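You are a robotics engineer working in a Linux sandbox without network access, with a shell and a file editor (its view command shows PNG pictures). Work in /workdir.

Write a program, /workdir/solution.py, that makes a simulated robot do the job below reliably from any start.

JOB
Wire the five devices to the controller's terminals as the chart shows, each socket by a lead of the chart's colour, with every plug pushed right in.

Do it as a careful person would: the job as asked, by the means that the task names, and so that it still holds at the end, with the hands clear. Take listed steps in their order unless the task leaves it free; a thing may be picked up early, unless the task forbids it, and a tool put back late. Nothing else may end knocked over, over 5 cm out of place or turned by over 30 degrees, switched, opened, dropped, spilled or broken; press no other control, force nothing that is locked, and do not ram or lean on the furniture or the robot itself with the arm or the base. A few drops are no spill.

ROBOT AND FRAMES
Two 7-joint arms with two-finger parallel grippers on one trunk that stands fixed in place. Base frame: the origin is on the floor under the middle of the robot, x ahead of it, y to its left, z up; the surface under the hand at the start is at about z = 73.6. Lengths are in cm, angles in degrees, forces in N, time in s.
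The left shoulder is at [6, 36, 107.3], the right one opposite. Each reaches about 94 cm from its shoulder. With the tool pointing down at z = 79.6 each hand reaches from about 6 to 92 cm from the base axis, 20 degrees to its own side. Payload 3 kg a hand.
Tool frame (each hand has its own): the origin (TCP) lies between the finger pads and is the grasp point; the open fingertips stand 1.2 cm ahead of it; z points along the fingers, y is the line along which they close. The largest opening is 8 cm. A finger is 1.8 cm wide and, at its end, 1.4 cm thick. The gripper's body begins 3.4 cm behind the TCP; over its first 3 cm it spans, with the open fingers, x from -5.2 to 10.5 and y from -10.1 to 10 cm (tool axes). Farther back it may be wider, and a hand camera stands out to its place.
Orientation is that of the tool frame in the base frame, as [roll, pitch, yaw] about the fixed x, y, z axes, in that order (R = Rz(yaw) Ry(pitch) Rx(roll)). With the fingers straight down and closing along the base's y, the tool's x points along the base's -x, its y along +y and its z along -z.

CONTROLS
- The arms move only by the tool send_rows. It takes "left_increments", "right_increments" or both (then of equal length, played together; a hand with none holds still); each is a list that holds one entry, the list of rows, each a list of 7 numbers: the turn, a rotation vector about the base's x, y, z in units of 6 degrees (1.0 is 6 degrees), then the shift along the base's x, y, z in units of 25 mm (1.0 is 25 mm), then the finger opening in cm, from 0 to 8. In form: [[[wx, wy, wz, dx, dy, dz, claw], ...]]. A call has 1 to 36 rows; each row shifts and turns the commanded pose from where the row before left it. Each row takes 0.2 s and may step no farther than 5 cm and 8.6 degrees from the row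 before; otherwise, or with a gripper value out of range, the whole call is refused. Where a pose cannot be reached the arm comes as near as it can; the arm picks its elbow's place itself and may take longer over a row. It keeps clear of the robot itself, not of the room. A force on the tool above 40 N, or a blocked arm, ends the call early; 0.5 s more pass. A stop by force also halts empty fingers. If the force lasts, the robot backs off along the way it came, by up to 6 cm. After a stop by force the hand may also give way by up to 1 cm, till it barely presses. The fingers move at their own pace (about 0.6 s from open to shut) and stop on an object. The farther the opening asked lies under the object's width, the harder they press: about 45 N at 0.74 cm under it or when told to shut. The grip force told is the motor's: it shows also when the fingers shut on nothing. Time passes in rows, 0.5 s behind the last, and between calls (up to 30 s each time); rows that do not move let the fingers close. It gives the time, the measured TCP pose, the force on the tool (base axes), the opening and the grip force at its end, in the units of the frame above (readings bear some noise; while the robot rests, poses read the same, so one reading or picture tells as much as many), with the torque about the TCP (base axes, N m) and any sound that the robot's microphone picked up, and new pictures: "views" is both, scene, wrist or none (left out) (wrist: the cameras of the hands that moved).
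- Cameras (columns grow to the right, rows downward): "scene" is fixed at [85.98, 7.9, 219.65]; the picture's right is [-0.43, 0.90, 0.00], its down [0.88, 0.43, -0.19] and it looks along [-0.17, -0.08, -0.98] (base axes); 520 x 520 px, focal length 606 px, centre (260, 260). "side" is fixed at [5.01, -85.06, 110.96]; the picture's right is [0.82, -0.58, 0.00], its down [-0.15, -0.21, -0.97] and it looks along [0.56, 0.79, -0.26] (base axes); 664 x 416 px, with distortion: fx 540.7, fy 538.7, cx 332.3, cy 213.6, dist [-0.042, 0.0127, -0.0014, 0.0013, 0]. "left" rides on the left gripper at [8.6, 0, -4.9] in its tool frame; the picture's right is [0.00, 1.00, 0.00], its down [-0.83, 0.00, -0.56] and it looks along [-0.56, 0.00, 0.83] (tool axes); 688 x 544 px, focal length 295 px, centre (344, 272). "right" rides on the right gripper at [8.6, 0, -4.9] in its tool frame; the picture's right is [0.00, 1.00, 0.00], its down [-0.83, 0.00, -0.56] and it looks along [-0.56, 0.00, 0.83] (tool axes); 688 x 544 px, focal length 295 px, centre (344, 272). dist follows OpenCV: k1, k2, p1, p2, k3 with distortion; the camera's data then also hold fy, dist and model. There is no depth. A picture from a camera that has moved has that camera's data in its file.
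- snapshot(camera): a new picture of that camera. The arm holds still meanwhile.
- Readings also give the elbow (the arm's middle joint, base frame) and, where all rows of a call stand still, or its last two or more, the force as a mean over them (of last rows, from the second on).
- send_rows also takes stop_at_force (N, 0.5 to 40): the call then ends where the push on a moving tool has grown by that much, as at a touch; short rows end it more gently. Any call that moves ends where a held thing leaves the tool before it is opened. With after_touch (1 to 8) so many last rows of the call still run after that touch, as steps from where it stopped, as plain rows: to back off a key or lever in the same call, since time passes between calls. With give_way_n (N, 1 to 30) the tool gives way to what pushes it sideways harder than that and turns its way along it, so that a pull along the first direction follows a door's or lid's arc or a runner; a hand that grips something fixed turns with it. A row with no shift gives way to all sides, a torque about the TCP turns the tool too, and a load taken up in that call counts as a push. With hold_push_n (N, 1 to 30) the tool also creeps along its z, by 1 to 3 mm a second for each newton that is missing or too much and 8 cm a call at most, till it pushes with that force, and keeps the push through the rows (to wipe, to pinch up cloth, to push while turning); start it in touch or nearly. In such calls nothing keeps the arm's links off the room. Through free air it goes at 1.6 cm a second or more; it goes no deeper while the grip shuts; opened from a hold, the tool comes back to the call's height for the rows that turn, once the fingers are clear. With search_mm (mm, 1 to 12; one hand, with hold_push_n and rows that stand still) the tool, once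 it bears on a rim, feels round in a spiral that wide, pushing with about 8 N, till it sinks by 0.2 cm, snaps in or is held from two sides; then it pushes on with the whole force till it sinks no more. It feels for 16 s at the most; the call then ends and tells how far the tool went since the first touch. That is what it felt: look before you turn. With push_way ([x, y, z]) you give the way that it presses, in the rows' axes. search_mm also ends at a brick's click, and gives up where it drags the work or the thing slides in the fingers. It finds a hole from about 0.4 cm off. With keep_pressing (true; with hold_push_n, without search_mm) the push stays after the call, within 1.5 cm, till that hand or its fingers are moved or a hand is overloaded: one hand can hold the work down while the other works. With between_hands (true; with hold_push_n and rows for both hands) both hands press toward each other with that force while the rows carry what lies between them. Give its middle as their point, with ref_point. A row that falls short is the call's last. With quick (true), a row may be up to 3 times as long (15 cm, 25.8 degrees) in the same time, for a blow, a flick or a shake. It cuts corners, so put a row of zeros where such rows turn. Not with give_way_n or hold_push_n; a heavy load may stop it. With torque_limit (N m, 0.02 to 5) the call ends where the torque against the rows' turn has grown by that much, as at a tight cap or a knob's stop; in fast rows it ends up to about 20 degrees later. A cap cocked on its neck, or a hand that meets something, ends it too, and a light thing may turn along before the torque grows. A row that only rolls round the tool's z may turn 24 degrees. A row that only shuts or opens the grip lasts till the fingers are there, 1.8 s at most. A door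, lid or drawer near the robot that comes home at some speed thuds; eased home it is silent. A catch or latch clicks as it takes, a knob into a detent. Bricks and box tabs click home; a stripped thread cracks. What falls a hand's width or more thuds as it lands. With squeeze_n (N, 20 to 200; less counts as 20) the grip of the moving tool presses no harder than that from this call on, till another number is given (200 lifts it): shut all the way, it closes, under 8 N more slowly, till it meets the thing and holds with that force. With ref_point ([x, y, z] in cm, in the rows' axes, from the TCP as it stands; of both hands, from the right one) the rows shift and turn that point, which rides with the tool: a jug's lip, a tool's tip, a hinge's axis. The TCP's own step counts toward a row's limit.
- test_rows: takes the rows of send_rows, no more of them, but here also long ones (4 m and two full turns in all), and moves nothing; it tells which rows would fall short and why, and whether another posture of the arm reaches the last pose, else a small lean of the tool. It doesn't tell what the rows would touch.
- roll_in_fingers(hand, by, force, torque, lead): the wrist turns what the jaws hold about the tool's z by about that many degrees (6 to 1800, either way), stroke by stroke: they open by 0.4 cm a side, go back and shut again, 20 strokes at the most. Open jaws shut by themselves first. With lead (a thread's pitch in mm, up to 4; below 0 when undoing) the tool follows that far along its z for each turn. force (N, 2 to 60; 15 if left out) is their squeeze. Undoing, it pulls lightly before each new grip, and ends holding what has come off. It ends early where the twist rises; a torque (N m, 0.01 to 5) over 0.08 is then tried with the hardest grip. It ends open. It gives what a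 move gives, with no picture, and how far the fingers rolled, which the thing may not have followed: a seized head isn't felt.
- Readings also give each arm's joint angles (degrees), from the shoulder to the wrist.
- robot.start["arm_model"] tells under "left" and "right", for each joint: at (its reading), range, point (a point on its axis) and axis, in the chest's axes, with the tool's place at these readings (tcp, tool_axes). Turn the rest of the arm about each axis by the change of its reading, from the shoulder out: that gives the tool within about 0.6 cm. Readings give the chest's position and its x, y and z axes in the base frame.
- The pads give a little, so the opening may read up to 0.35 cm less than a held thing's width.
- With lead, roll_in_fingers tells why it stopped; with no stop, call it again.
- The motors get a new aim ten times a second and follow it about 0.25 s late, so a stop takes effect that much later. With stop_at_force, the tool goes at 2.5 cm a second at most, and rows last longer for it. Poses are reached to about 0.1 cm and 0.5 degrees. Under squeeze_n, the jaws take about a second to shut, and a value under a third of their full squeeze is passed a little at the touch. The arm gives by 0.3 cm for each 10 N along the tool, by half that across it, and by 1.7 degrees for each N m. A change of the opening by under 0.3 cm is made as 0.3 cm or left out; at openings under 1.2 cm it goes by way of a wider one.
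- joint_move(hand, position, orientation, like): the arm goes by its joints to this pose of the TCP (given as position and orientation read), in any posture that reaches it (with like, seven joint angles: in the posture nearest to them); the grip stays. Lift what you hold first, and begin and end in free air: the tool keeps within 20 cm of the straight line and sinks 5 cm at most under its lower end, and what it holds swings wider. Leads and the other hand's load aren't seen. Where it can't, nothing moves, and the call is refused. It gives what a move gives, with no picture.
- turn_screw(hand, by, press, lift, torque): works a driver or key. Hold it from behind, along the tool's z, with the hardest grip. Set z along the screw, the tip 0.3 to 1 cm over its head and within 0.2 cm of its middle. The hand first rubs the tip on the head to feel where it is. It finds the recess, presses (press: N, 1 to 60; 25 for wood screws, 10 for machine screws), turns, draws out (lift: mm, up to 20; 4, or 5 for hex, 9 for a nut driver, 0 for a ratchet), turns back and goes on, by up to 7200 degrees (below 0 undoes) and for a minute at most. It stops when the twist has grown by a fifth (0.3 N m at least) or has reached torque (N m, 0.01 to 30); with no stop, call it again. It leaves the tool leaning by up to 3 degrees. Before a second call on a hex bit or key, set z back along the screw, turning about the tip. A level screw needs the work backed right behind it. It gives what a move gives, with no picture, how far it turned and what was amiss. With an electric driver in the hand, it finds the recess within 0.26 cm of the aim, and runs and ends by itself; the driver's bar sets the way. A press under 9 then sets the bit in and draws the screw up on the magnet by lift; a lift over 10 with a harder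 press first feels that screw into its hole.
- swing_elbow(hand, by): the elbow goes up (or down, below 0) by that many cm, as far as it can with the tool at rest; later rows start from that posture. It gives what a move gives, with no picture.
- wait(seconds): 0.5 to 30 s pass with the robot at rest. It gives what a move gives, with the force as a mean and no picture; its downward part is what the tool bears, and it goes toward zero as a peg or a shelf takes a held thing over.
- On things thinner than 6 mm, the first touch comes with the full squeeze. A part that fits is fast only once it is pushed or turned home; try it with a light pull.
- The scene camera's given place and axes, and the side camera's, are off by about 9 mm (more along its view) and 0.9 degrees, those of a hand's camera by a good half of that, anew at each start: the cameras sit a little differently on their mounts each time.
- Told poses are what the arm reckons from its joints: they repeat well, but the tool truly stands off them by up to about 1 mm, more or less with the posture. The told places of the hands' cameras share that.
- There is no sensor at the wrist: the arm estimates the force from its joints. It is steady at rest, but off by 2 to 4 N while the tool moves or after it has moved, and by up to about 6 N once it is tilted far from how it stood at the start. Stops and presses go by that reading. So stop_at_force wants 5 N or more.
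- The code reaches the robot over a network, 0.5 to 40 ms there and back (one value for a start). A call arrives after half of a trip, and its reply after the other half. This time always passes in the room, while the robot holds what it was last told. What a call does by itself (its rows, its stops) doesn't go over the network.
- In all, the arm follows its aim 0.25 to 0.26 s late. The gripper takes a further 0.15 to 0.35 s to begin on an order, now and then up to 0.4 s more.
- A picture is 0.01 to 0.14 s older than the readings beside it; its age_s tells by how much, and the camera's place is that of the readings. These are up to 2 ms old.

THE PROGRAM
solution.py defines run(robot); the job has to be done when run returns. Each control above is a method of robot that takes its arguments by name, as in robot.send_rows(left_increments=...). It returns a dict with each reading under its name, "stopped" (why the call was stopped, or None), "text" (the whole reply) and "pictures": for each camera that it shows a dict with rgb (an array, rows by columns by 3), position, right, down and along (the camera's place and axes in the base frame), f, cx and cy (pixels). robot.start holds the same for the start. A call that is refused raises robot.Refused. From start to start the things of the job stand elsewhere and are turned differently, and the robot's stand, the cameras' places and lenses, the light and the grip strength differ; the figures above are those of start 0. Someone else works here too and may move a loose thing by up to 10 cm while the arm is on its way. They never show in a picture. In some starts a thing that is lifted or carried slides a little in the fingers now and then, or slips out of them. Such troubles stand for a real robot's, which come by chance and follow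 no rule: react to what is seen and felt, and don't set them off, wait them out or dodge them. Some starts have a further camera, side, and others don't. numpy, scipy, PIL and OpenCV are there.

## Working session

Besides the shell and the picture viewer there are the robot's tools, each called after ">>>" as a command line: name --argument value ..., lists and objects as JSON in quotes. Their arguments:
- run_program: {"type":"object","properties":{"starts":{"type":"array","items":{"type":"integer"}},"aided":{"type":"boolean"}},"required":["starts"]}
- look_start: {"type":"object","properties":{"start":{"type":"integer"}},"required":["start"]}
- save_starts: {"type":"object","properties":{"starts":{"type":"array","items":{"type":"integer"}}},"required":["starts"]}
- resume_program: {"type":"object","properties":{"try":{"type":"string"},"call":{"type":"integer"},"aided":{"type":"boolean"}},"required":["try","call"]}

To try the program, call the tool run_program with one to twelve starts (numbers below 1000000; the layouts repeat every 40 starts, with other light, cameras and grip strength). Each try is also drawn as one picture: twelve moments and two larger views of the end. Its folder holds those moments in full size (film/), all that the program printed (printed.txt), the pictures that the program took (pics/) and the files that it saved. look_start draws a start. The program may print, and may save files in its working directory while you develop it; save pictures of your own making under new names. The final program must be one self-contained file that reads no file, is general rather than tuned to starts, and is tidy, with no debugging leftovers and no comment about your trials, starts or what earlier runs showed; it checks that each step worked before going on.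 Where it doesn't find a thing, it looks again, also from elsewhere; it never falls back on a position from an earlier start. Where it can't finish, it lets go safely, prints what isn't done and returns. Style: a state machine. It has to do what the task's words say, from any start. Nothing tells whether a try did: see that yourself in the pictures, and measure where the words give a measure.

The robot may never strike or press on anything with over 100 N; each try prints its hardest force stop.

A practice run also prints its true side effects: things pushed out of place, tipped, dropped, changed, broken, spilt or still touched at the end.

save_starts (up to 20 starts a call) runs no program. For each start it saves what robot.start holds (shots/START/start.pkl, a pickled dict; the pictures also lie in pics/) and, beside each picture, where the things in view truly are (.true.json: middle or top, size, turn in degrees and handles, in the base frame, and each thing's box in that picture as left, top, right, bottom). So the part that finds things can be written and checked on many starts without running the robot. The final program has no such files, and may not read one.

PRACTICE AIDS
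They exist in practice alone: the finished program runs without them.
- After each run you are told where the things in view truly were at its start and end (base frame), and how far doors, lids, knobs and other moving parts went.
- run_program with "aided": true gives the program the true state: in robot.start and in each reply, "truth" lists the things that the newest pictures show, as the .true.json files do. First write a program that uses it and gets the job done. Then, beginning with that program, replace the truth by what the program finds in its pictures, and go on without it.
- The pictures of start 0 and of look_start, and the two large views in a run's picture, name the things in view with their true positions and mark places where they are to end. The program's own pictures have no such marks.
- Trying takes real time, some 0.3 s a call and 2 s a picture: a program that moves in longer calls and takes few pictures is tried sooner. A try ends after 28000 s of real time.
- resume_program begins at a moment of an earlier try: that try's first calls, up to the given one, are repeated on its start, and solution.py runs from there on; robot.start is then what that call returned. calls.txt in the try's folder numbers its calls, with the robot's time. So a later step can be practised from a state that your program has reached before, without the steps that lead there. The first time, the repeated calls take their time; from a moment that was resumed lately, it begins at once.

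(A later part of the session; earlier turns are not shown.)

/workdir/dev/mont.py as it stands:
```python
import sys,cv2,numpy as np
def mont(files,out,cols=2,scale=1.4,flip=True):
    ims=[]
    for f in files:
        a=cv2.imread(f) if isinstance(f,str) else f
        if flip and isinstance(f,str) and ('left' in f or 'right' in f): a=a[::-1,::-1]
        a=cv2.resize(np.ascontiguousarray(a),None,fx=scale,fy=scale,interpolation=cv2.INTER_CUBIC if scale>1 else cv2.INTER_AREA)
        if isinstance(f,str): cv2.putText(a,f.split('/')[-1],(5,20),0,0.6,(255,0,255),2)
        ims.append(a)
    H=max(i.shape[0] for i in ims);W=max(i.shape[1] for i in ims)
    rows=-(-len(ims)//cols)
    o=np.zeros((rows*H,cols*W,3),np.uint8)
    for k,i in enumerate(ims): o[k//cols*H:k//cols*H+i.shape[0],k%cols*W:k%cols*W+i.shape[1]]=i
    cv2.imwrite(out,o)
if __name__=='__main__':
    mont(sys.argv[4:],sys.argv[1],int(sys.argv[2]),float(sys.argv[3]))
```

```bash
cd /workdir && sed -n 292,366p src/p5_job.py; cat src/p4_plan.py
```

```text
    def find_lead(self):
        for scene, leads in self.candidates():
            state = self.take_any(scene, leads)
            if state:
                return state
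        self.tries[self.socket] += 4
        return State.CHOOSE

    def take_any(self, scene, leads):
        """Takes the plug of one of the leads, the nearest if possible, or tugs it free."""
        rig, holds, grips = self.rig, self.holds(), []
        for lead in leads:
            ways = list(plug_grips(rig, scene, lead.plug, holds)) if lead.plug else []
            if self.tried or min((grip.cost for grip in ways), default=9.0) > 2.5:
                ways += tugs(rig, scene, lead, self.clutter, hands_of(holds))
            remote = 0.4 * length(lead.points.mean(axis=0) + 13.0 * INWARD)
            grips += [replace(grip, cost=grip.cost + remote) for grip in ways]
        return self.take_best(grips, scene)

    def find_end(self):
        """Looks for the free end of the lead in work; if that lies badly, the lead is laid anew."""
        limit = 2.5 if self.tries[self.socket] <= 2 else np.inf
        for beside in (-7.0, -16.0) if len(self.tried) < 4 else ():
            scene = self.look_down(self.anchor.middle[1] + beside)
            plug, _ = scene.pair_off(self.seat.colour, [self.anchor])[self.anchor]
            grips = plug_grips(self.rig, scene, plug, self.holds()) if plug else []
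            state = self.take_best([grip for grip in grips if grip.cost < limit], scene)
            if state:
                return state
        self.doubtful.add(self.mates[self.socket])
        self.tried = []
        return State.CHOOSE

    def close_on(self, grip):
        """Eases the fingers down to the grip, off anything that they touch, and shuts them."""
        rig, hand = self.rig, grip.hand
        self.grip, rig.opening[hand] = grip, grip.opening
        if not rig.feel(hand, grip.above(2.2), force=ENTERING_FORCE, settle=1):
            return
        unloaded = rig.force(hand)[2]
        if rig.feel(hand, grip.above(0.35)):
            rig.feel(hand, grip.pose, speed=0.5)
        if rig.reply["stopped"] or rig.force(hand)[2] > unloaded + 1.5:
            rig.move(hand, rig.pose(hand).shifted(0.04 * UP))
        if length(rig.pose(hand).place - grip.pose.place) < 0.4:
            rig.grip(hand, 0.0)

    def let_go(self):
        """Opens the fingers and lifts them; if a cable catches them, they go up another way."""
        rig, hand = self.rig, self.hand
        rig.grip(hand, max(PICK_OPENING, rig.opening[hand]))
        pose = rig.pose(hand)
        for aside in ((0, 0, 0), (-5, 0, -2), (-5, 4, 0), (-5, -4, 0)):
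            rig.feel(hand, pose.shifted(aside - HOVER * pose.axes[:, 2]))
            if not rig.reply["stopped"]:
                break
        return State.CHOOSE

    def hover(self):
        """Goes to above the chosen grip; tells whether the hand got there."""
        self.rig.opening[self.hand] = self.grip.opening
        return self.go(self.hand, self.grip.above())

    def give_up(self, grip):
        """Marks a grip that a closer look has ruled out."""
        self.tried += [grip.pose.place] * 2
        return State.CHOOSE

    def look_from_above(self, hand, place):
        """Looks at a place as steeply as the arm's reach, the unit and the chart allow."""
        for height, tilt in itertools.product((25.0, 32.0, 41.0), (-21.0, -5.0)):
            wanted = viewpoint(place[0], place[1], tilt, height)
            pose = self.rig.within_reach(hand, wanted)
            in_view = tilt > -10.0 or length(pose.place - wanted.place) < 6.0
            if in_view and hand_gap(self.bench, pose) > 3.0:


# ---------------------------------------------------------------- planning

HAND_POINTS = np.vstack([
    *[lattice((-half, 0.0, half), np.linspace(-10.2, 10.2, 17), [-height])
      for half, height in ((1.9, 3.4), (2.3, 6.5), (3.2, 10.0))],
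    lattice((-5.2, -3.5), (-1.8, 0.0, 1.8), (-4.5, -8.0)),
    lattice((5.0, 7.0, 9.0, 11.0), (-2.2, 0.0, 2.2), (-3.4, -9.0)),
    [7.5 * heading(yaw) - height * UP for yaw in range(0, 360, 30) for height in (13, 19, 25)]])
FINGER_POINTS = np.vstack([lattice((-0.9, 0.9), (-1.5, -0.1, 0.1, 1.5), (FINGER_LENGTH, -1.0)),
                           lattice((-0.9, 0.9), (-2.8, 2.8), [-2.5])])
FOREARM_RING = np.array([16.0 * heading(yaw) for yaw in range(0, 360, 15)])
PULLS = np.array([far * heading(yaw) for far in (4, 7, 10, 14, 19, 25) for yaw in range(0, 360, 15)])


@dataclass
class Grip:
    """A way to take a plug, or to take a cable and draw it along by `pull`."""
    cost: float
    hand: str
    pose: Pose
    opening: float
    colour: int
    plug: Plug = None
    pull: np.ndarray = None
    lift: float = TUG_HEIGHT

    def resembles(self, other):
        turn = math.hypot(self.pose.yaw - other.pose.yaw, 3.0 * (self.pose.tilt - other.pose.tilt))
        return self.hand == other.hand and length(self.pose.place - other.pose.place) < 2.0 and turn < 25.0

    def above(self, distance=HOVER):
        return self.pose.shifted(-distance * self.pose.axes[:, 2])

    def onward(self):
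        """Where the hand draws a cable once it has shut."""
        end = self.pose.shifted(self.pull)
        return [self.pose.at_height(self.lift), end.at_height(TUG_HEIGHT), end.shifted(0.6 * UP)]

    def path(self):
        """The hand's way from above the grip till it is clear of the bench again."""
        if self.plug:
            return [self.pose]
        return [self.pose, *self.onward(), self.above().shifted(self.pull)]


class Hold:
    """How a plug sits in the fingers."""

    def __init__(self, pose, plug):
        self.plug = plug
        self.offset = (plug.middle - pose.place) @ pose.axes
        self.skew, self.lean = wrap(pose.yaw - plug.yaw), pose.tilt - plug.pitch

    def plug_at(self, pose):
        return replace(self.plug, middle=pose.place + pose.axes @ self.offset,
                       yaw=pose.yaw - self.skew, pitch=pose.tilt - self.lean)

    def pose_for(self, plug):
        yaw, tilt = plug.yaw + self.skew, plug.pitch + self.lean
        return Pose(plug.middle - tool_axes(yaw, tilt) @ self.offset, yaw, tilt)


def hand_points(pose, opening):
    """Points on the hand, and where the forearm's end may be on the robot's side of it."""
    fingers = FINGER_POINTS + np.sign(FINGER_POINTS) * (0.0, opening / 2, 0.0)
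    axes = pose.axes
    ring = FOREARM_RING @ axes.T
    return pose.place + np.vstack([fingers @ axes.T, HAND_POINTS @ axes.T,
                                   ring[ring[:, 0] < 0] - 15.0 * axes[:, 2]])


def poses_along(path):
    return [path[0]] + [start.towards(goal, share) for start, goal in zip(path, path[1:])
                        for share in np.linspace(0.05, 1.0, 20)]


def hand_gap(bench, *path, opening=PICK_OPENING):
    """How near the hand comes to the unit, its plugs or the chart along a path."""
    return bench.gap(np.vstack([hand_points(pose, opening) for pose in poses_along(path)])).min()


def route(rig, hand, goal):
    """A path to the goal that goes over the leads, the unit and the chart, and round the shoulder."""
    start = rig.pose(hand)
    wanted = min(3.0, hand_gap(rig.bench, start), hand_gap(rig.bench, goal)) - 0.1
    for height in (TRAVEL_HEIGHT, 26.0, 35.0):
        first, last = (pose.at_height(max(height, pose.place[2])) for pose in (start, goal))
        path = [rig.within_reach(hand, first.towards(last, k / 3)) for k in range(4)] + [goal]
        if hand_gap(rig.bench, start, *path) > wanted:
            break
    return path


def viewpoint(x, y, tilt=-21.0, height=30.0):
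    """The tool pose that puts the hand's camera over this place."""
    return Pose(np.array([x, y, height]) - tool_axes(0.0, tilt) @ CAMERA_ON_TOOL, 0.0, tilt)


def finger_drop(tilt):
    """How far the fingertips reach below the tool's point."""
    return FINGER_LENGTH + 0.004 * min(abs(tilt), 35.0)


def grip_pose(point, yaw, tilt, floor=0.0):
    """The pose that has `point` well between the pads, but the fingertips not below `floor`."""
    fingers = tool_axes(yaw, tilt)[:, 2]
    depth = max(0.3, (floor + finger_drop(tilt) - point[2]) / -fingers[2])
    return Pose(point - depth * fingers, yaw, tilt)


def finger_gap(points, centre, yaw, opening):
    """How far the nearest of the points is from the patch of bench that the open fingers span."""
    size = (FINGER_HALF_WIDTH, opening / 2 + FINGER_THICKNESS)
    return (np.abs((points - centre) @ facing(yaw)[:, :2]) - size).max(axis=1).min(initial=9.0)


def reach_cost(rig, hand, pose):
    span = rig.span(hand, pose)
    return (0.3 * max(0.0, FOLDED - span) + 0.2 * max(0.0, span - STRETCHED + 4.0)
            if span < STRETCHED else np.inf)


def arm_choices(rig, pose, opening, hands):
    """The hands, and the turns of their wrists, that may take this pose: (cost, hand, pose)."""
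    gap = hand_gap(rig.bench, pose, opening=opening)
    for hand, turns in itertools.product(hands, (-1, 0, 1)) if gap > 0.35 else ():
        turned = replace(pose, yaw=wrap(pose.yaw) + 360.0 * turns)
        across, spare_turn = -SIDE[hand] * pose.place[1], rig.spare_turn(hand, turned)
        if across < ACROSS and spare_turn > -15.0:
            cost = (reach_cost(rig, hand, turned) + 0.06 * max(0.0, 15.0 - spare_turn)
                    + 0.04 * max(0.0, across) + 0.5 * max(0.0, 1.5 - gap) + 0.002 * abs(turned.yaw))
            if cost < np.inf:
                yield cost, hand, turned


def hands_of(holds):
    return sorted({hand for hand, _, _ in holds})


def plug_grips(rig, scene, plug, holds):
    """The ways to take a plug by its barrel.

    `holds` gives a cost for each hand, lean of the hand and place behind the barrel's front.
    """
    others = footprints(other for other in scene.plugs
                        if length((other.middle - plug.middle)[:2]) > 0.7)
    cables = scene.cables[distance_to(plug.point(np.arange(0.0, 5.0, 0.3)), scene.cables) > 0.85]
    for behind, skew in itertools.product(BARREL_GRIPS, (0, -10, 10, -20, 20)):
        centre, yaw, opening = plug.point(behind), plug.yaw + skew, PICK_OPENING + 0.03 * abs(skew)
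        to_plugs, to_cables = (finger_gap(each, centre, yaw, opening) for each in (others, cables))
        if to_plugs < 0.1 or scene.hidden_share(plug, behind + np.linspace(-1, 1, 9)) > 0.05:
            continue
        cost = (0.05 * abs(skew) + 2 * max(0.0, 0.5 - to_plugs)
                + 1.5 * max(0.0, 0.4 - to_cables) + 1.5 * (to_cables < 0))
        opening += np.clip(min(to_plugs, to_cables) - 0.4, 0.0, 0.8)
        for lean in LEANS:
            tilt = np.clip(plug.pitch + lean, -15.0, 16.0)
            pose = grip_pose(centre, yaw, tilt, 0.17 if to_cables > 0 else 0.3)
            for more, hand, turned in arm_choices(rig, pose, opening, hands_of(holds)):
                yield Grip(cost + more + holds[hand, lean, behind], hand, turned, opening,
                           plug.colour, plug)


def crowding(rig, clutter, spots, hands):
    """How bad the spots are for taking a plug: near clutter, an edge or the unit, or hard to reach."""
    def strain(hand):
        reach = length((spots - rig.shoulder(hand))[:, :2])
        beyond = np.maximum(reach - 73.0, 2.0 - ACROSS - SIDE[hand] * spots[:, 1])
        return 0.8 * np.maximum(0.0, beyond) + 0.4 * np.maximum(0.0, 35.0 - reach)

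    beside = np.abs(spots[:, 1]) - 26.5 * rig.bench.scale
    return (1.0 * np.maximum(0.0, 3.5 - distance_to(clutter, spots))
            + 1.5 * np.maximum(0.0, 4.0 - inside_edge(spots))
            + 1.0 * np.maximum(0.0, -np.maximum(beside, -13.0 - spots[:, 0]))
            + np.min([strain(hand) for hand in hands], axis=0))


def trespass(seat, points):
    """How far a lead lies in the way of the one for this seat.

    No part of it should be where that one's free end lands, nor its middle under its loop.
    """
    landing = (4.0, 5.0) - np.abs(points - landing_place(seat))[..., :2]
    under = 8.0 - np.abs(points.mean(axis=-2) - seat.middle - (-4.5, 1.0, 0.0))[..., :2]
    return np.maximum(landing.min(axis=-1).max(axis=-1), under.min(axis=-1))


def straddles(scene, colour, spot):
    """The ways to set the fingers either side of a cable at a spot: (cost, yaw, opening)."""
    near = length(scene.points - spot) < 4.5
    kinds = np.pad(scene.cable_colours, (0, len(near) - len(scene.cables)), constant_values=-1)[near]
    for yaw in range(0, 180, 15):
        along, across = ((scene.points[near] - spot) @ facing(yaw)[:, :2]).T
        ways = []
        for opening in np.arange(TUG_OPENING, 4.5, 0.5):
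            beyond, inside = np.abs(along) - FINGER_HALF_WIDTH, opening / 2 - np.abs(across)
            gap = np.max([beyond, inside, -inside - FINGER_THICKNESS], axis=0).min()
            between = (beyond < 0) & (inside > 0)
            own = between & (kinds == colour)
            if gap > 0.1 and own.any() and np.ptp(along[own]) > 1.5 and kinds[between].min() >= 0:
                ways.append((2.0 * max(0.0, 0.5 - gap) + 0.6 * max(0.0, 0.9 - gap)
                             + 0.15 * (opening - TUG_OPENING) + 1.5 * np.abs(across[own]).mean()
                             + 3.0 * (between.sum() > own.sum() + 3) - 0.3, yaw, opening))
        if ways:
            yield min(ways)


def cable_grips(rig, scene, colour, spot, hands=HANDS):
    """The best few ways to take a cable near a spot."""
    own = scene.cables[(scene.cable_colours == colour) & (length(scene.cables - spot) < 0.5)]
    if len(own) < 6 or inside_edge(spot) < 0.6:
        return []
    point, grips = own.mean(axis=0), []
    for cost, yaw, opening in sorted(straddles(scene, colour, point)):
        if len(grips) > 2 and cost > grips[2].cost:
            break
        for flip, tilt in itertools.product((0, 180), (0, 12, -15, -30, -45)):
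            pose = Pose(point, yaw + flip, tilt).at_height(finger_drop(tilt) + 0.03)
            grips += [Grip(cost + more + 0.04 * abs(tilt), hand, turned, opening, colour)
                      for more, hand, turned in arm_choices(rig, pose, opening, hands)]
        grips.sort(key=lambda grip: grip.cost)
    return grips[:3]


def with_pull(rig, grip, pull, lift, cost):
    """The grip with a pull and its further cost.

    That is endless if the hand has no room for it, or the arm gets near the end of a joint.
    """
    def ease(pose):
        return min(rig.span(grip.hand, pose) - FOLDED + 4.0, rig.spare_turn(grip.hand, pose) / 3)

    poses = [grip.pose.shifted(share * pull) for share in (0.25, 0.5, 0.75, 1.0)]
    room = min(hand_gap(rig.bench, pose, opening=grip.opening) for pose in poses)
    free = room > 0.35 and ease(grip.above().shifted(pull)) > min(0.0, ease(grip.above()))
    cost += reach_cost(rig, grip.hand, poses[-1]) if free else np.inf
    return replace(grip, cost=grip.cost + cost, pull=pull, lift=lift)


def shares_at(lead, spot):
    """How far along the lead's cable, from 0 to 1, the fingers would hold it at a spot."""
    distances = length(lead.course - spot)
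    return np.flatnonzero(distances < distances.min() + 0.9) / len(distances)


def drawn(lead, spot, points):
    """Where each of the pulls at a spot of a lead takes these points of it.

    They lag sideways, the more the farther they are from the fingers.
    """
    moved = np.asarray(points) + PULLS[:, None]
    if lead.plug:
        shares = cKDTree(lead.course).query(points)[1] / len(lead.course)
        slack = np.abs(np.subtract.outer(shares, shares_at(lead, spot))).min(axis=1)
        left = heading(lead.plug.yaw + 90)
        lags = np.outer(np.clip(PULLS @ left, -6.0, 6.0), np.minimum(1.0, 1.6 * slack))
        moved -= np.multiply.outer(lags, left)
    return moved


def ends_cling(lead):
    third = len(lead.course) // 3
    return distance_to(np.vstack([lead.plug.footprint(), lead.course[:third]]),
                       np.vstack([lead.partner.footprint(), lead.course[-third:]])).min() < 0.5


def taking_cost(rig, scene, lead, spot, clutter, hands):
    """How hard it will be for these hands to take the lead after each of the pulls at a spot."""
    glare = scene.sight.glare
    if not lead.plug:
        middle, moved = lead.points.mean(axis=0), drawn(lead, spot, thinned(lead.points, 1.5))
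        return (0.5 * crowding(rig, clutter, middle + PULLS, hands) + 2.0 * (length(PULLS) < 6.0)
                + 8.0 * scene.camera.read(glare, moved).mean(axis=1)
                + 1.5 - 0.15 * PULLS @ (spot - middle) / length(PULLS))
    ends = drawn(lead, spot, [lead.plug.middle])[:, 0]
    costs = (crowding(rig, clutter, ends, hands) + 5.0 * scene.camera.read(glare, ends)
             + 2.5 * shares_at(lead, spot).max()
             + 0.1 * np.maximum(0.0, PULLS @ heading(lead.plug.yaw)))
    if lead.partner:
        apart = (ends - drawn(lead, spot, [lead.partner.middle])[:, 0]) @ heading(lead.plug.yaw + 90)
        costs += 1.2 * np.maximum(0.0, 4.5 - apart)
    return costs


def tugs(rig, scene, lead, clutter, hands, seats=()):
    """The ways to draw a lead by its cable to where `hands` can take its plug.

    With `seats`, the aim is rather to get it out of their way, the first one's above all.
    A lead whose ends cling together is hoisted, to part them.
    """
    lift = HOIST_HEIGHT if lead.partner and not seats and ends_cling(lead) else TUG_HEIGHT
    clutter, body = clutter[distance_to(lead.points, clutter) > 0.8], thinned(lead.points, 1.5)
    for spot in thinned(lead.points, 1.0):
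        grips = cable_grips(rig, scene, lead.colour, spot)
        if not grips:
            continue
        moved = drawn(lead, spot, body)
        swept = body + np.multiply.outer((0.25, 0.5, 0.75, 1.0), moved - body)
        to_clutter = distance_to(clutter, swept)
        costs = (2.5 + 0.06 * length(PULLS) + 0.5 * length(PULLS) * (to_clutter < 0.8).mean(axis=(0, 2))
                 + 4.0 * (to_clutter[-1] < 1.2).mean(axis=1)
                 + 1.5 * np.maximum(0.0, 2.0 - inside_edge(moved)).max(axis=1)
                 + 0.5 * np.maximum(0.0, -inside_edge(body + PULLS[:, None])).max(axis=1)
                 + 2.0 * np.maximum(0.0, -rig.bench.gap(swept + 0.5 * UP)).max(axis=(0, 2))
                 + (0.3 if seats else 1.0) * taking_cost(rig, scene, lead, spot, clutter, hands))
        for weight, seat in zip((2.0, 0.5, 0.25), seats):
            costs += weight * np.clip(trespass(seat, moved) + 0.5, 0.0, 3.0)
        for grip, k in itertools.product(grips, np.argsort(costs)[:4]):
            yield with_pull(rig, grip, PULLS[k], lift, costs[k])


def touchdown(goal):
    """Where the hand is, on its way to the goal, when a hanging lead's end comes down."""
    return Pose([-10.0, goal[1] - 8.0, 24.0], 30.0)


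def laying_path(start, goal, wide):
    """Lifts a lead clear, takes it round the unit and spreads it out to the right of the goal.

    The `wide` way draws a lead that is apt to curl up along the bench.
    """
    (x, y, _), aim = start.place, goal.place[1]
    hanging = [start, Pose([-10.0, aim - 17.0, 0.0], 30.0)]
    if x > -8.0 and abs(y) > 20.0:
        hanging.insert(1, Pose([-14.0, math.copysign(max(26.0, abs(y)), y), 0.0], 0.7 * start.yaw))
    down = Pose([-13.0, aim - 15.0, 15.0], 45.0) if wide else touchdown(goal.place)
    return [*(pose.at_height(HANGING_HEIGHT) for pose in hanging), down, goal.at_height(15.0)]


def looping_path(start, goal):
    """Takes a lead's free end over the other leads to above the goal."""
    return [start.at_height(14.0), goal.at_height(14.5)]


def sweeping_path(hold, seat, room):
    """Takes a held plug from `room` to the right of its seat low over the bench to the left, and
    then up before the socket. The hand leans back meanwhile, away from the unit.
    """
    close = seat.drawn_back(PIN_LENGTH + 0.4)
    leaning = hold.pose_for(replace(close, pitch=max(0.0, LEANS[-1] - hold.lean)))
    shifts = ((-1.2, 0.0, 3.0), (0.0, -room, 3.0), (0.0, -room, -2.1), (0.0, 0.5, -2.1),
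              (-2.4, 0.5, -2.1), (-2.4, 2.8, -2.1), (-2.4, 0.5, -2.1), (-2.4, -0.5, 0.0), (0.0, -0.5, 0.0))
    return [*map(leaning.shifted, shifts), hold.pose_for(close)]
```

```bash
cd /workdir && python3 dev/v.py 27.9 2 1 401 404 425 427
```

```text
(no output)
```

View /workdir/tmp/m.png

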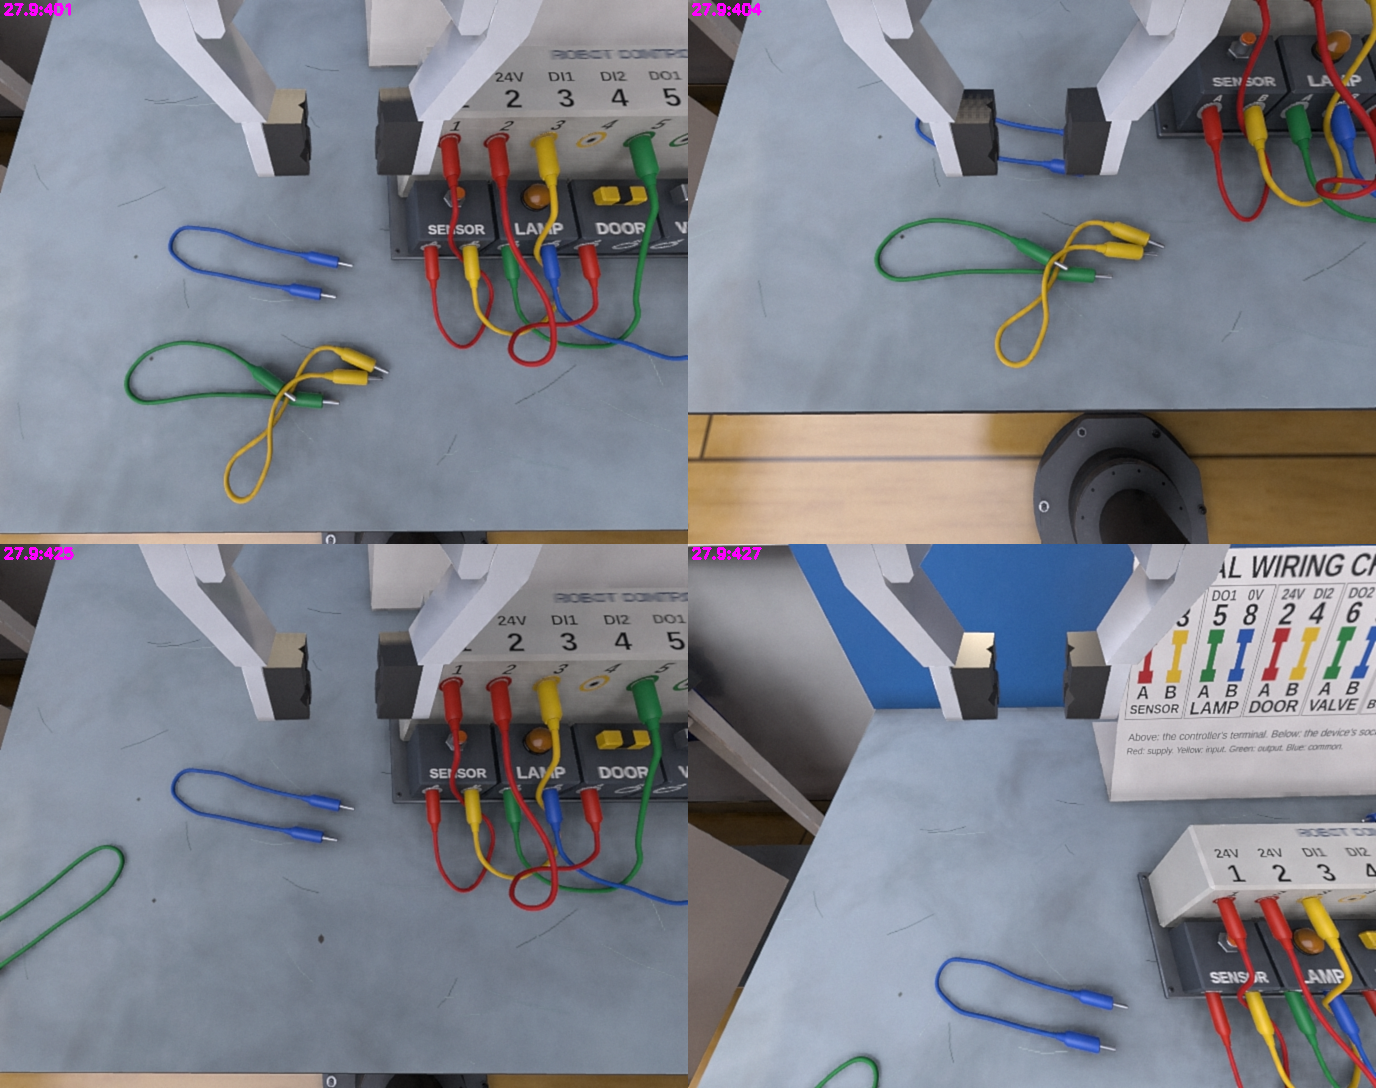

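```bash
cd /workdir && python3 dev/s.py -b 27 2>&1 | cut -c1-150 | head -150; cat dev/why.py
```

```text
# 027_start11
  D0/1 CLE 26 FIN 28 GRAl10 31 CAR ALI 40 SWE ALI 43 INS PRE * REL 57
  D1/1 CLE 87 FIN 89 TUGl19 92
  D3/1 CLE 229 FIN TUGr15 233
  T7/1 FIN 277 GRAr0 281 CAR ALI 289 INS PRE * REL 301 303 305
  T1/1 FIN 345 GRAl0 348 CAR ALI 356 INS PRE * REL 369 371 373
  D5/1 CLE 376 FIN 378 380 383 385 GRAl16 388 CAR ALI 397 SWE ALI 400 INS PRE * REL 415
  D6/1 CLE 450 FIN TUGr13 453
  D7/1 CLE 520 FIN 523 TUGl23 526
  D7/2 CLE 539 FIN 542 TUGl20 545
  D7/3 CLE 557 FIN 560 GRAl17 563 CAR ALI 574 SWE ALI 577 INS PRE * REL 594
  D9/1 CLE 693 FIN 695 697 700 702 TUGr20 706
  T9/1 FIN 751 GRAr0 754 CAR ALI 762 INS PRE * REL 775 777 779
  T9/1 INS 782 784 787 789 FIN
# 027_start14
  D0/1 CLE 24 TUGl7 27
  D1/1 CLE 92 FIN 94 GRAl17 97 CAR THUD104 ALI 106 INS PRE * REL 121
  D2/1 CLE 153 FIN TUGl7 156
  T4/1 FIN 199 GRAl0 202 CAR ALI 210 INS PRE * REL 222 224 226
  D3/1 CLE 228 TUGr5 232
  D3/2 CLE 244 FIN 246 GRAl14 249 CAR ALI 258 SWE ALI 261 INS srch PRE * REL 274
  D5/1 CLE 372 TUGr8 375 FORCE381
  D5/2 CLE 386 FIN t25 TUGr17 415
  D6/1 CLE 487 FIN 490 492 495 GRAr19 498
  D6/2 CLE 500 FIN 503 505 508 TUGr20 511
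  D6/3 CLE 522 FIN 525 527 530 TUGr20 533
  T5/1 FIN 584 GRAl1 588 CAR ALI 596 INS PRE * REL 608 610 612
  D8/1 CLE 687 FIN 689 691 TUGr19 694
  D9/1 CLE 767 FIN 769 771 774 776 TUGr20 780
  D9/2 CLE 792 FIN 794 TUGr24 797
  T9/1 INS 867 869 872 876 FIN
# 027_start18
  D0/1 CLE 26 TUGl7 29
  D1/1 CLE 95 FIN GRAr8 99 CAR ALI 108 SWE ALI 111 INS PRE * REL 126
  T2/1 FIN 129 GRAl0 132 CAR ALI 140 INS PRE * REL 155 157 159
  D2/1 CLE 161 FIN 163 TUGl19 166
  D2/2 CLE 178 FIN 180 GRAl19 183 CAR THUD190 ALI 193 INS PRE * REL 207
  T4/1 FIN 211 GRAr0 215 CAR ALI 223 INS srch PRE * REL 237 239 241
  D3/1 CLE 244 FIN 246 TUGl21 249
  D3/2 CLE 261 FIN 263 TUGl27 266
  D3/3 CLE 279 FIN 281 283 TUGl24 286
  D3/4 CLE 298 FIN 300 GRAl17 303 CAR ALI 313 SWE ALI 316 INS PRE * REL 329
  T7/1 FIN 333 GRAr0 337 CAR ALI 345 INS PRE * REL 357 359 361
  D4/1 CLE 364 FIN 366 368 TUGl22 371
  D5/1 CLE 447 FIN 449 451 454 TUGl17 457
  T3/1 FIN 510 GRAr0 513 CAR ALI 521 INS PRE * REL 536 538 540
  D6/1 CLE 542 FIN 545 547 550 TUGr15 553
  T5/1 FIN 590 GRAr0 593 CAR ALI 601 INS srch PRE * REL 614 616 618
  D7/1 CLE 620 FIN GRAr15 623 CAR ALI 632 INS PRE * REL 648 650 652
  T8/1 FIN 654 GRAr0 657 CAR ALI 665 INS PRE * REL 681 683 685
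  T9/1 INS 804 806 809 811 FIN
# 027_start19
  D0/1 CLE 24 FIN TUGl20 27
  D0/2 CLE 40 FIN 42 GRAl16 45 CAR ALI 54 SET
  D2/1 CLE 190 FIN 192 TUGl20 195
  D2/2 CLE 208 FIN 210 TUGl22 213
  D2/3 CLE 225 FIN 227 TUGl13 230
  D3/1 CLE 302 FIN 304 306 TUGl24 309
  D3/2 CLE 321 FIN 323 TUGl18 326
  D4/1 CLE 408 FIN 410 TUGl14 413
  D4/2 CLE 425 FIN 427 GRAl13 430 CAR ALI 439 SWE ALI 442 INS PRE * REL 457
  D5/1 CLE 487 FIN TUGr19 490
  D7/1 CLE 614 FIN 617 619 622 GRAr16 625 CAR ALI 634 INS ALI 647 INS PRE REL 665 PUS * REL 678
  D9/1 CLE 772 FIN 774 776 TUGr25 779
  T9/1 INS 853 855 858 860 FIN
# 027_start20
  D0/1 CLE 26 TUGl7 29
  D0/2 CLE 40 TUGl5 43
  D1/1 CLE 110 FIN 112 GRAl7 115 CAR ALI 124 SWE ALI 127 INS srch PRE * REL 139
  D2/1 CLE 169 FIN GRAl11 172 CAR ALI 181 INS PRE * REL 194 196 200
  D5/1 CLE 356 FIN TUGr12 359
  D9/1 CLE 609 FIN 611 613 TUGr21 616
  T9/1 FIN 662 GRAr1 665 CAR ALI 673 INS PRE * REL 688 690 692
  T9/1 INS 695 697 700 702 FIN
# 027_start21
  D4/1 CLE 258 FIN 260 262 TUGl22 265
  D6/1 CLE 402 FIN TUGr17 405
  D8/1 CLE 525 FIN 527 529 TUGr20 532
  T9/1 INS 670 672 675 679 FIN
# 027_start22
  D2/1 CLE 156 FIN TUGr13 160
  D2/2 CLE 172 FIN GRAr10 176 CAR ALI 185 SWE ALI 188 INS PRE * REL 200
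  T4/1 FIN 203 GRAr0 207 CAR ALI 215 INS PRE * REL 231 233 235
  T7/1 FIN 274 GRAr0 278 CAR ALI 286 INS srch PRE * REL 309 311 313
  D4/1 CLE 316 FIN 318 320 GRAl17 323 CAR ALI 333 SWE ALI 336 INS PRE * REL 352
  T1/1 FIN 354 GRAl0 357 CAR ALI 366 INS srch PRE * REL 385 387 389
  D5/1 CLE 392 FIN 394 396 399 TUGl16 402
  D5/2 CLE 414 FIN 416 418 423 GRAl15 426 CAR ALI 435 SWE ALI 438 INS PRE * REL 449
  D6/1 CLE 481 FIN 484 GRAl19 487 CAR ALI 497 SWE ALI 500 SWE ALI 504 INS PRE * REL 519 521 525
  T5/1 FIN 528 GRAr0 531 CAR ALI 539 INS PRE * REL 553 555 557
  D7/1 CLE 559 FIN 562 564 567 TUGr22 570
  D7/2 CLE 581 FIN 584 586 589 GRAr19 592 CAR ALI 601 INS PRE * REL 617 619 621
  T8/1 FIN 623 GRAr0 626 CAR ALI 634 INS srch PRE * REL 652 654 656
  T6/1 FIN 689 GRAr0 692 CAR ALI 700 INS PRE * REL 717 719 721
  T9/1 FIN 758 GRAr0 761 CAR ALI 769 INS PRE * REL 783 785 787
  T9/1 INS 790 792 795 797 FIN
# 027_start24
  D0/1 CLE 26 FIN TUGl17 29
  D0/2 CLE 41 FIN GRAl5 44 CAR THUD50 ALI 53 INS PRE * REL 69
  D2/1 CLE 162 FIN 164 GRAl10 167
  D2/2 CLE 169 FIN 171 TUGl13 174
  T4/1 FIN 217 GRAr0 221 CAR ALI 229 INS PRE * REL 241 243 245
  T7/1 FIN 280 GRAr0 284 CAR ALI 292 INS PRE * REL 304 306 308
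  D4/1 CLE 311 FIN 313 315 TUGl20 318
  D4/2 CLE 330 FIN 332 334 TUGl21 337
  D4/3 CLE 350 FIN 352 354 TUGl22 357
  D4/4 CLE 370 FIN 372 374 TUGl19 377
  D5/1 CLE 453 FIN 455 457 460 TUGl18 463
  D6/1 CLE 546 FIN 549 551 554 TUGr14 557
  T5/1 FIN 598 GRAr0 601 CAR ALI 609 INS PRE * REL 621 623 625
  T8/1 FIN 664 GRAr0 667 CAR ALI 675 INS srch PRE * REL 689 691 693
  T9/1 FIN 787 GRAr0 790 CAR ALI 798 INS PRE * REL 813 815 817
  T9/1 INS 820 822 825 827 FIN
# 027_start25
  D0/1 CLE 26 FIN TUGl17 29
  D1/1 CLE 101 FIN 103 TUGl15 106
  D1/2 CLE 117 FIN 119 GRAl15 122 CAR ALI 131 SWE ALI 134 INS PRE * REL 150
  D4/1 CLE 304 FIN 306 308 GRAl21 311 CAR ALI 321 INS PRE * REL 338 340 344
  D5/1 CLE 373 FIN TUGl21 377
  D5/2 CLE 390 FIN GRAr15 393 CAR ALI 403 SWE ALI 408 SWE ALI 413 INS srch PRE * REL 426
  T3/1 FIN 428 430
  D5/3 UNP 433 POP442 CAR ALI 451 SWE ALI 454 INS PRE * REL 469
  T3/2 FIN 472 474
  D5/4 UNP 477 POP486 CAR ALI 495 INS srch PRE * REL 507
  T3/3 FIN 510 512
  D5/5 UNP 515 POP524 CAR ALI 533 INS PRE * REL 547
  D7/1 CLE 644 FIN 647 649 652 GRAr14 655 CAR ALI 664 SWE ALI 667 INS PRE * REL 681 683 685
  T6/1 FIN 749 GRAr0 752 CAR ALI 760 INS PRE * REL 776 778 780
  D9/1 CLE 782 FIN 784 786 TUGr20 789
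  T9/1 FIN 835 GRAr0 838 CAR ALI 846 INS PRE * REL 862 864 866
  T9/1 INS 869 871 874 876 FIN
# 027_start26
  D0/1 CLE 42 FIN TUGl15 45
  D1/1 CLE 112 FIN 114 TUGl18 117
  T4/1 FIN 222 GRAl0 225 CAR ALI 233 INS PRE * REL 247 249 251
  D3/1 CLE 253 FIN 255 GRAl15 258 CAR ALI 267 SWE ALI 270 INS srch PRE * REL 282
  T7/1 FIN 286 GRAl0 289 CAR ALI 297 INS PRE * REL 311 313 315
  D4/1 CLE 317 FIN 319 321 TUGl19 324
  D4/2 CLE 335 FIN 337 339 GRAl17 342 CAR ALI 352 INS PRE * REL 367 369 373
  D6/1 CLE 462 FIN TUGr15 465
  D6/2 CLE 476 FIN TUGr15 479
  D6/3 CLE 491 FIN TUGr21 494
  D6/4 CLE 507 FIN TUGr20 510
  D6/5 CLE 523 FIN GRAr14 526
  D6/6 CLE 528 FIN TUGr24 531
  D6/7 CLE 543 FIN GRAr17 546
  D6/8 CLE 548 FIN GRAr17 551
  D7/1 CLE 611 FIN 614 616 619 TUGr22 622
  T9/1 INS 823 825 828 830 FIN
# 027_start27
"""why.py run:call:socket[:c] ..."""
import sys,time; sys.path.insert(0,'/workdir/dev')
from util import *
np.set_printoptions(suppress=True,precision=1,linewidth=200)
S=load_src(); ims=[]
for a in sys.argv[1:]:
    r,c,so,*cl=a.split(':'); T=Try(S,r); c=min(k for k in T.snaps if k>=int(c)); j=T.job(c); j.socket=('DT'.index(so[0]),int(so[1])); t0=time.time()
    j.clutter=pickle.load(open(T.d+'/state_%03d.pkl'%max(k for k in T.states if k<=c),'rb'))['clutter'].astype(float)
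    sc=j.look(T.hand(c)); print(a,'plugs',[(p.middle[:2],round(p.yaw)) for p in sc.plugs if p.colour==j.seat.colour]); seats=(); hands=S.hands_of(j.holds())
    if j.anchor:
        po=sc.pair_off(j.seat.colour,[j.anchor]); p,course=po[j.anchor]; leads=[S.Lead(j.seat.colour,course,p,None,course)]
    elif cl:
        seats=[seat for socket, seat in j.seats.items() if socket[0]==0 and socket>=j.socket]; hands=S.HANDS
        leads=[l for k in S.COLOURS if k!=j.seat.colour for l in j.loose_leads(sc,k) if S.trespass(j.seat,l.points)>0]; print([S.trespass(j.seat,l.points).round(1) for l in leads])
    else: leads=j.loose_leads(sc,j.seat.colour)
    lines=[l.course for l in leads if l.course is not None]
    for l in leads:
        g=sorted(S.plug_grips(j.rig,sc,l.plug,j.holds()),key=lambda g:g.cost) if l.plug and not cl else []
        t=sorted(S.tugs(j.rig,sc,l,j.clutter,hands,seats),key=lambda g:g.cost) if not j.anchor else []
        print('  lead',len(l.points),l.plug and l.plug.middle[:2],l.partner and l.partner.middle[:2],'grips',[(x.hand[0],round(float(x.cost),1)) for x in g[:2]],'tugs',[(x.hand[0],round(float(x.cost),1),x.pose.place[:2],round(x.pose.yaw),x.pull[:2]) for x in t[:1]],'%.0fs'%(time.time()-t0))
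        for x in g[:1]+t[:1]:
            for s in (1,-1): lines.append(x.pose.place+np.array([[a,s*(x.opening/2+b),1.2] for a,b in ((-.9,0),(.9,0),(.9,1.43),(-.9,1.43),(-.9,0))])@x.pose.axes.T)
            if x.pull is not None: lines.append(np.array([x.pose.place,x.pose.place+x.pull])*(1,1,0))
    ims.append(draw(S,sc.sight,sc.plugs,1,True,lines)[100:])
mont(ims,'/workdir/tmp/m.png',2,1)
```

```bash
cd /workdir && python3 dev/s.py -b 27.27 | cut -c1-150; python3 dev/v.py 27.26 3 0.75 crop=40,150,650,544 465 479 494 510 526 531 546 551 556
```

```text
# 027_start27
  D0/1 CLE 24 TUGl7 27
  D1/1 CLE 91 FIN GRAr7 95 CAR ALI 104 SWE ALI 107 INS srch PRE * REL 120
  T2/1 FIN 123 GRAr1 127 CAR ALI 135 INS PRE * REL 150 152 154
  T4/1 FIN 188 GRAr0 192 CAR ALI 200 INS PRE * REL 214 216 218
  D3/1 CLE 221 FIN 223 GRAl16 226 CAR ALI 235 INS PRE * REL 247 249 253
  T7/1 FIN 255 GRAr0 259 CAR ALI 267 INS PRE * REL 281 283 285
  D4/1 CLE 288 FIN 290 292 TUGl26 295
  T1/1 FIN 343 GRAr0 347 CAR ALI 355 INS PRE * REL 369 371 373
  T3/1 FIN 413 415
  D5/2 UNP 417 POP425 CAR ALI 434 INS srch PRE * REL 446
  T3/2 FIN 448 450
  D5/3 UNP 452 POP460 CAR ALI 469 INS PRE * REL 481
  T3/3 FIN 483 GRAr5 486
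  D6/1 CLE 519 FIN 522 GRAl16 525 CAR ALI 534 SWE ALI 537 SWE ALI 541 INS PRE REL 557 559 561
  D6/2 UNP 564 CAR ALI 579 SWE ALI 582 INS srch PRE * REL 594
  T5/1 FIN 596 GRAr0 599 CAR ALI 607 INS PRE * REL 619 621 623
  D8/1 CLE 690 FIN 692 TUGr29 695
  D8/2 CLE 707 FIN 709 TUGr27 712
  D8/3 CLE 724 FIN 726 TUGr25 729
  D8/4 CLE 744 FIN 746 748 751 753 TUGr20 757
  D8/5 CLE 769 FIN 771 TUGr23 774
  T6/1 FIN 819 GRAr0 822 CAR ALI 830 INS PRE * REL 844 846 848
  T9/1 FIN 881 GRAr0 884 CAR ALI 892 INS PRE * REL 906 908 912
  T9/1 INS 915 917 920 922 FIN
```

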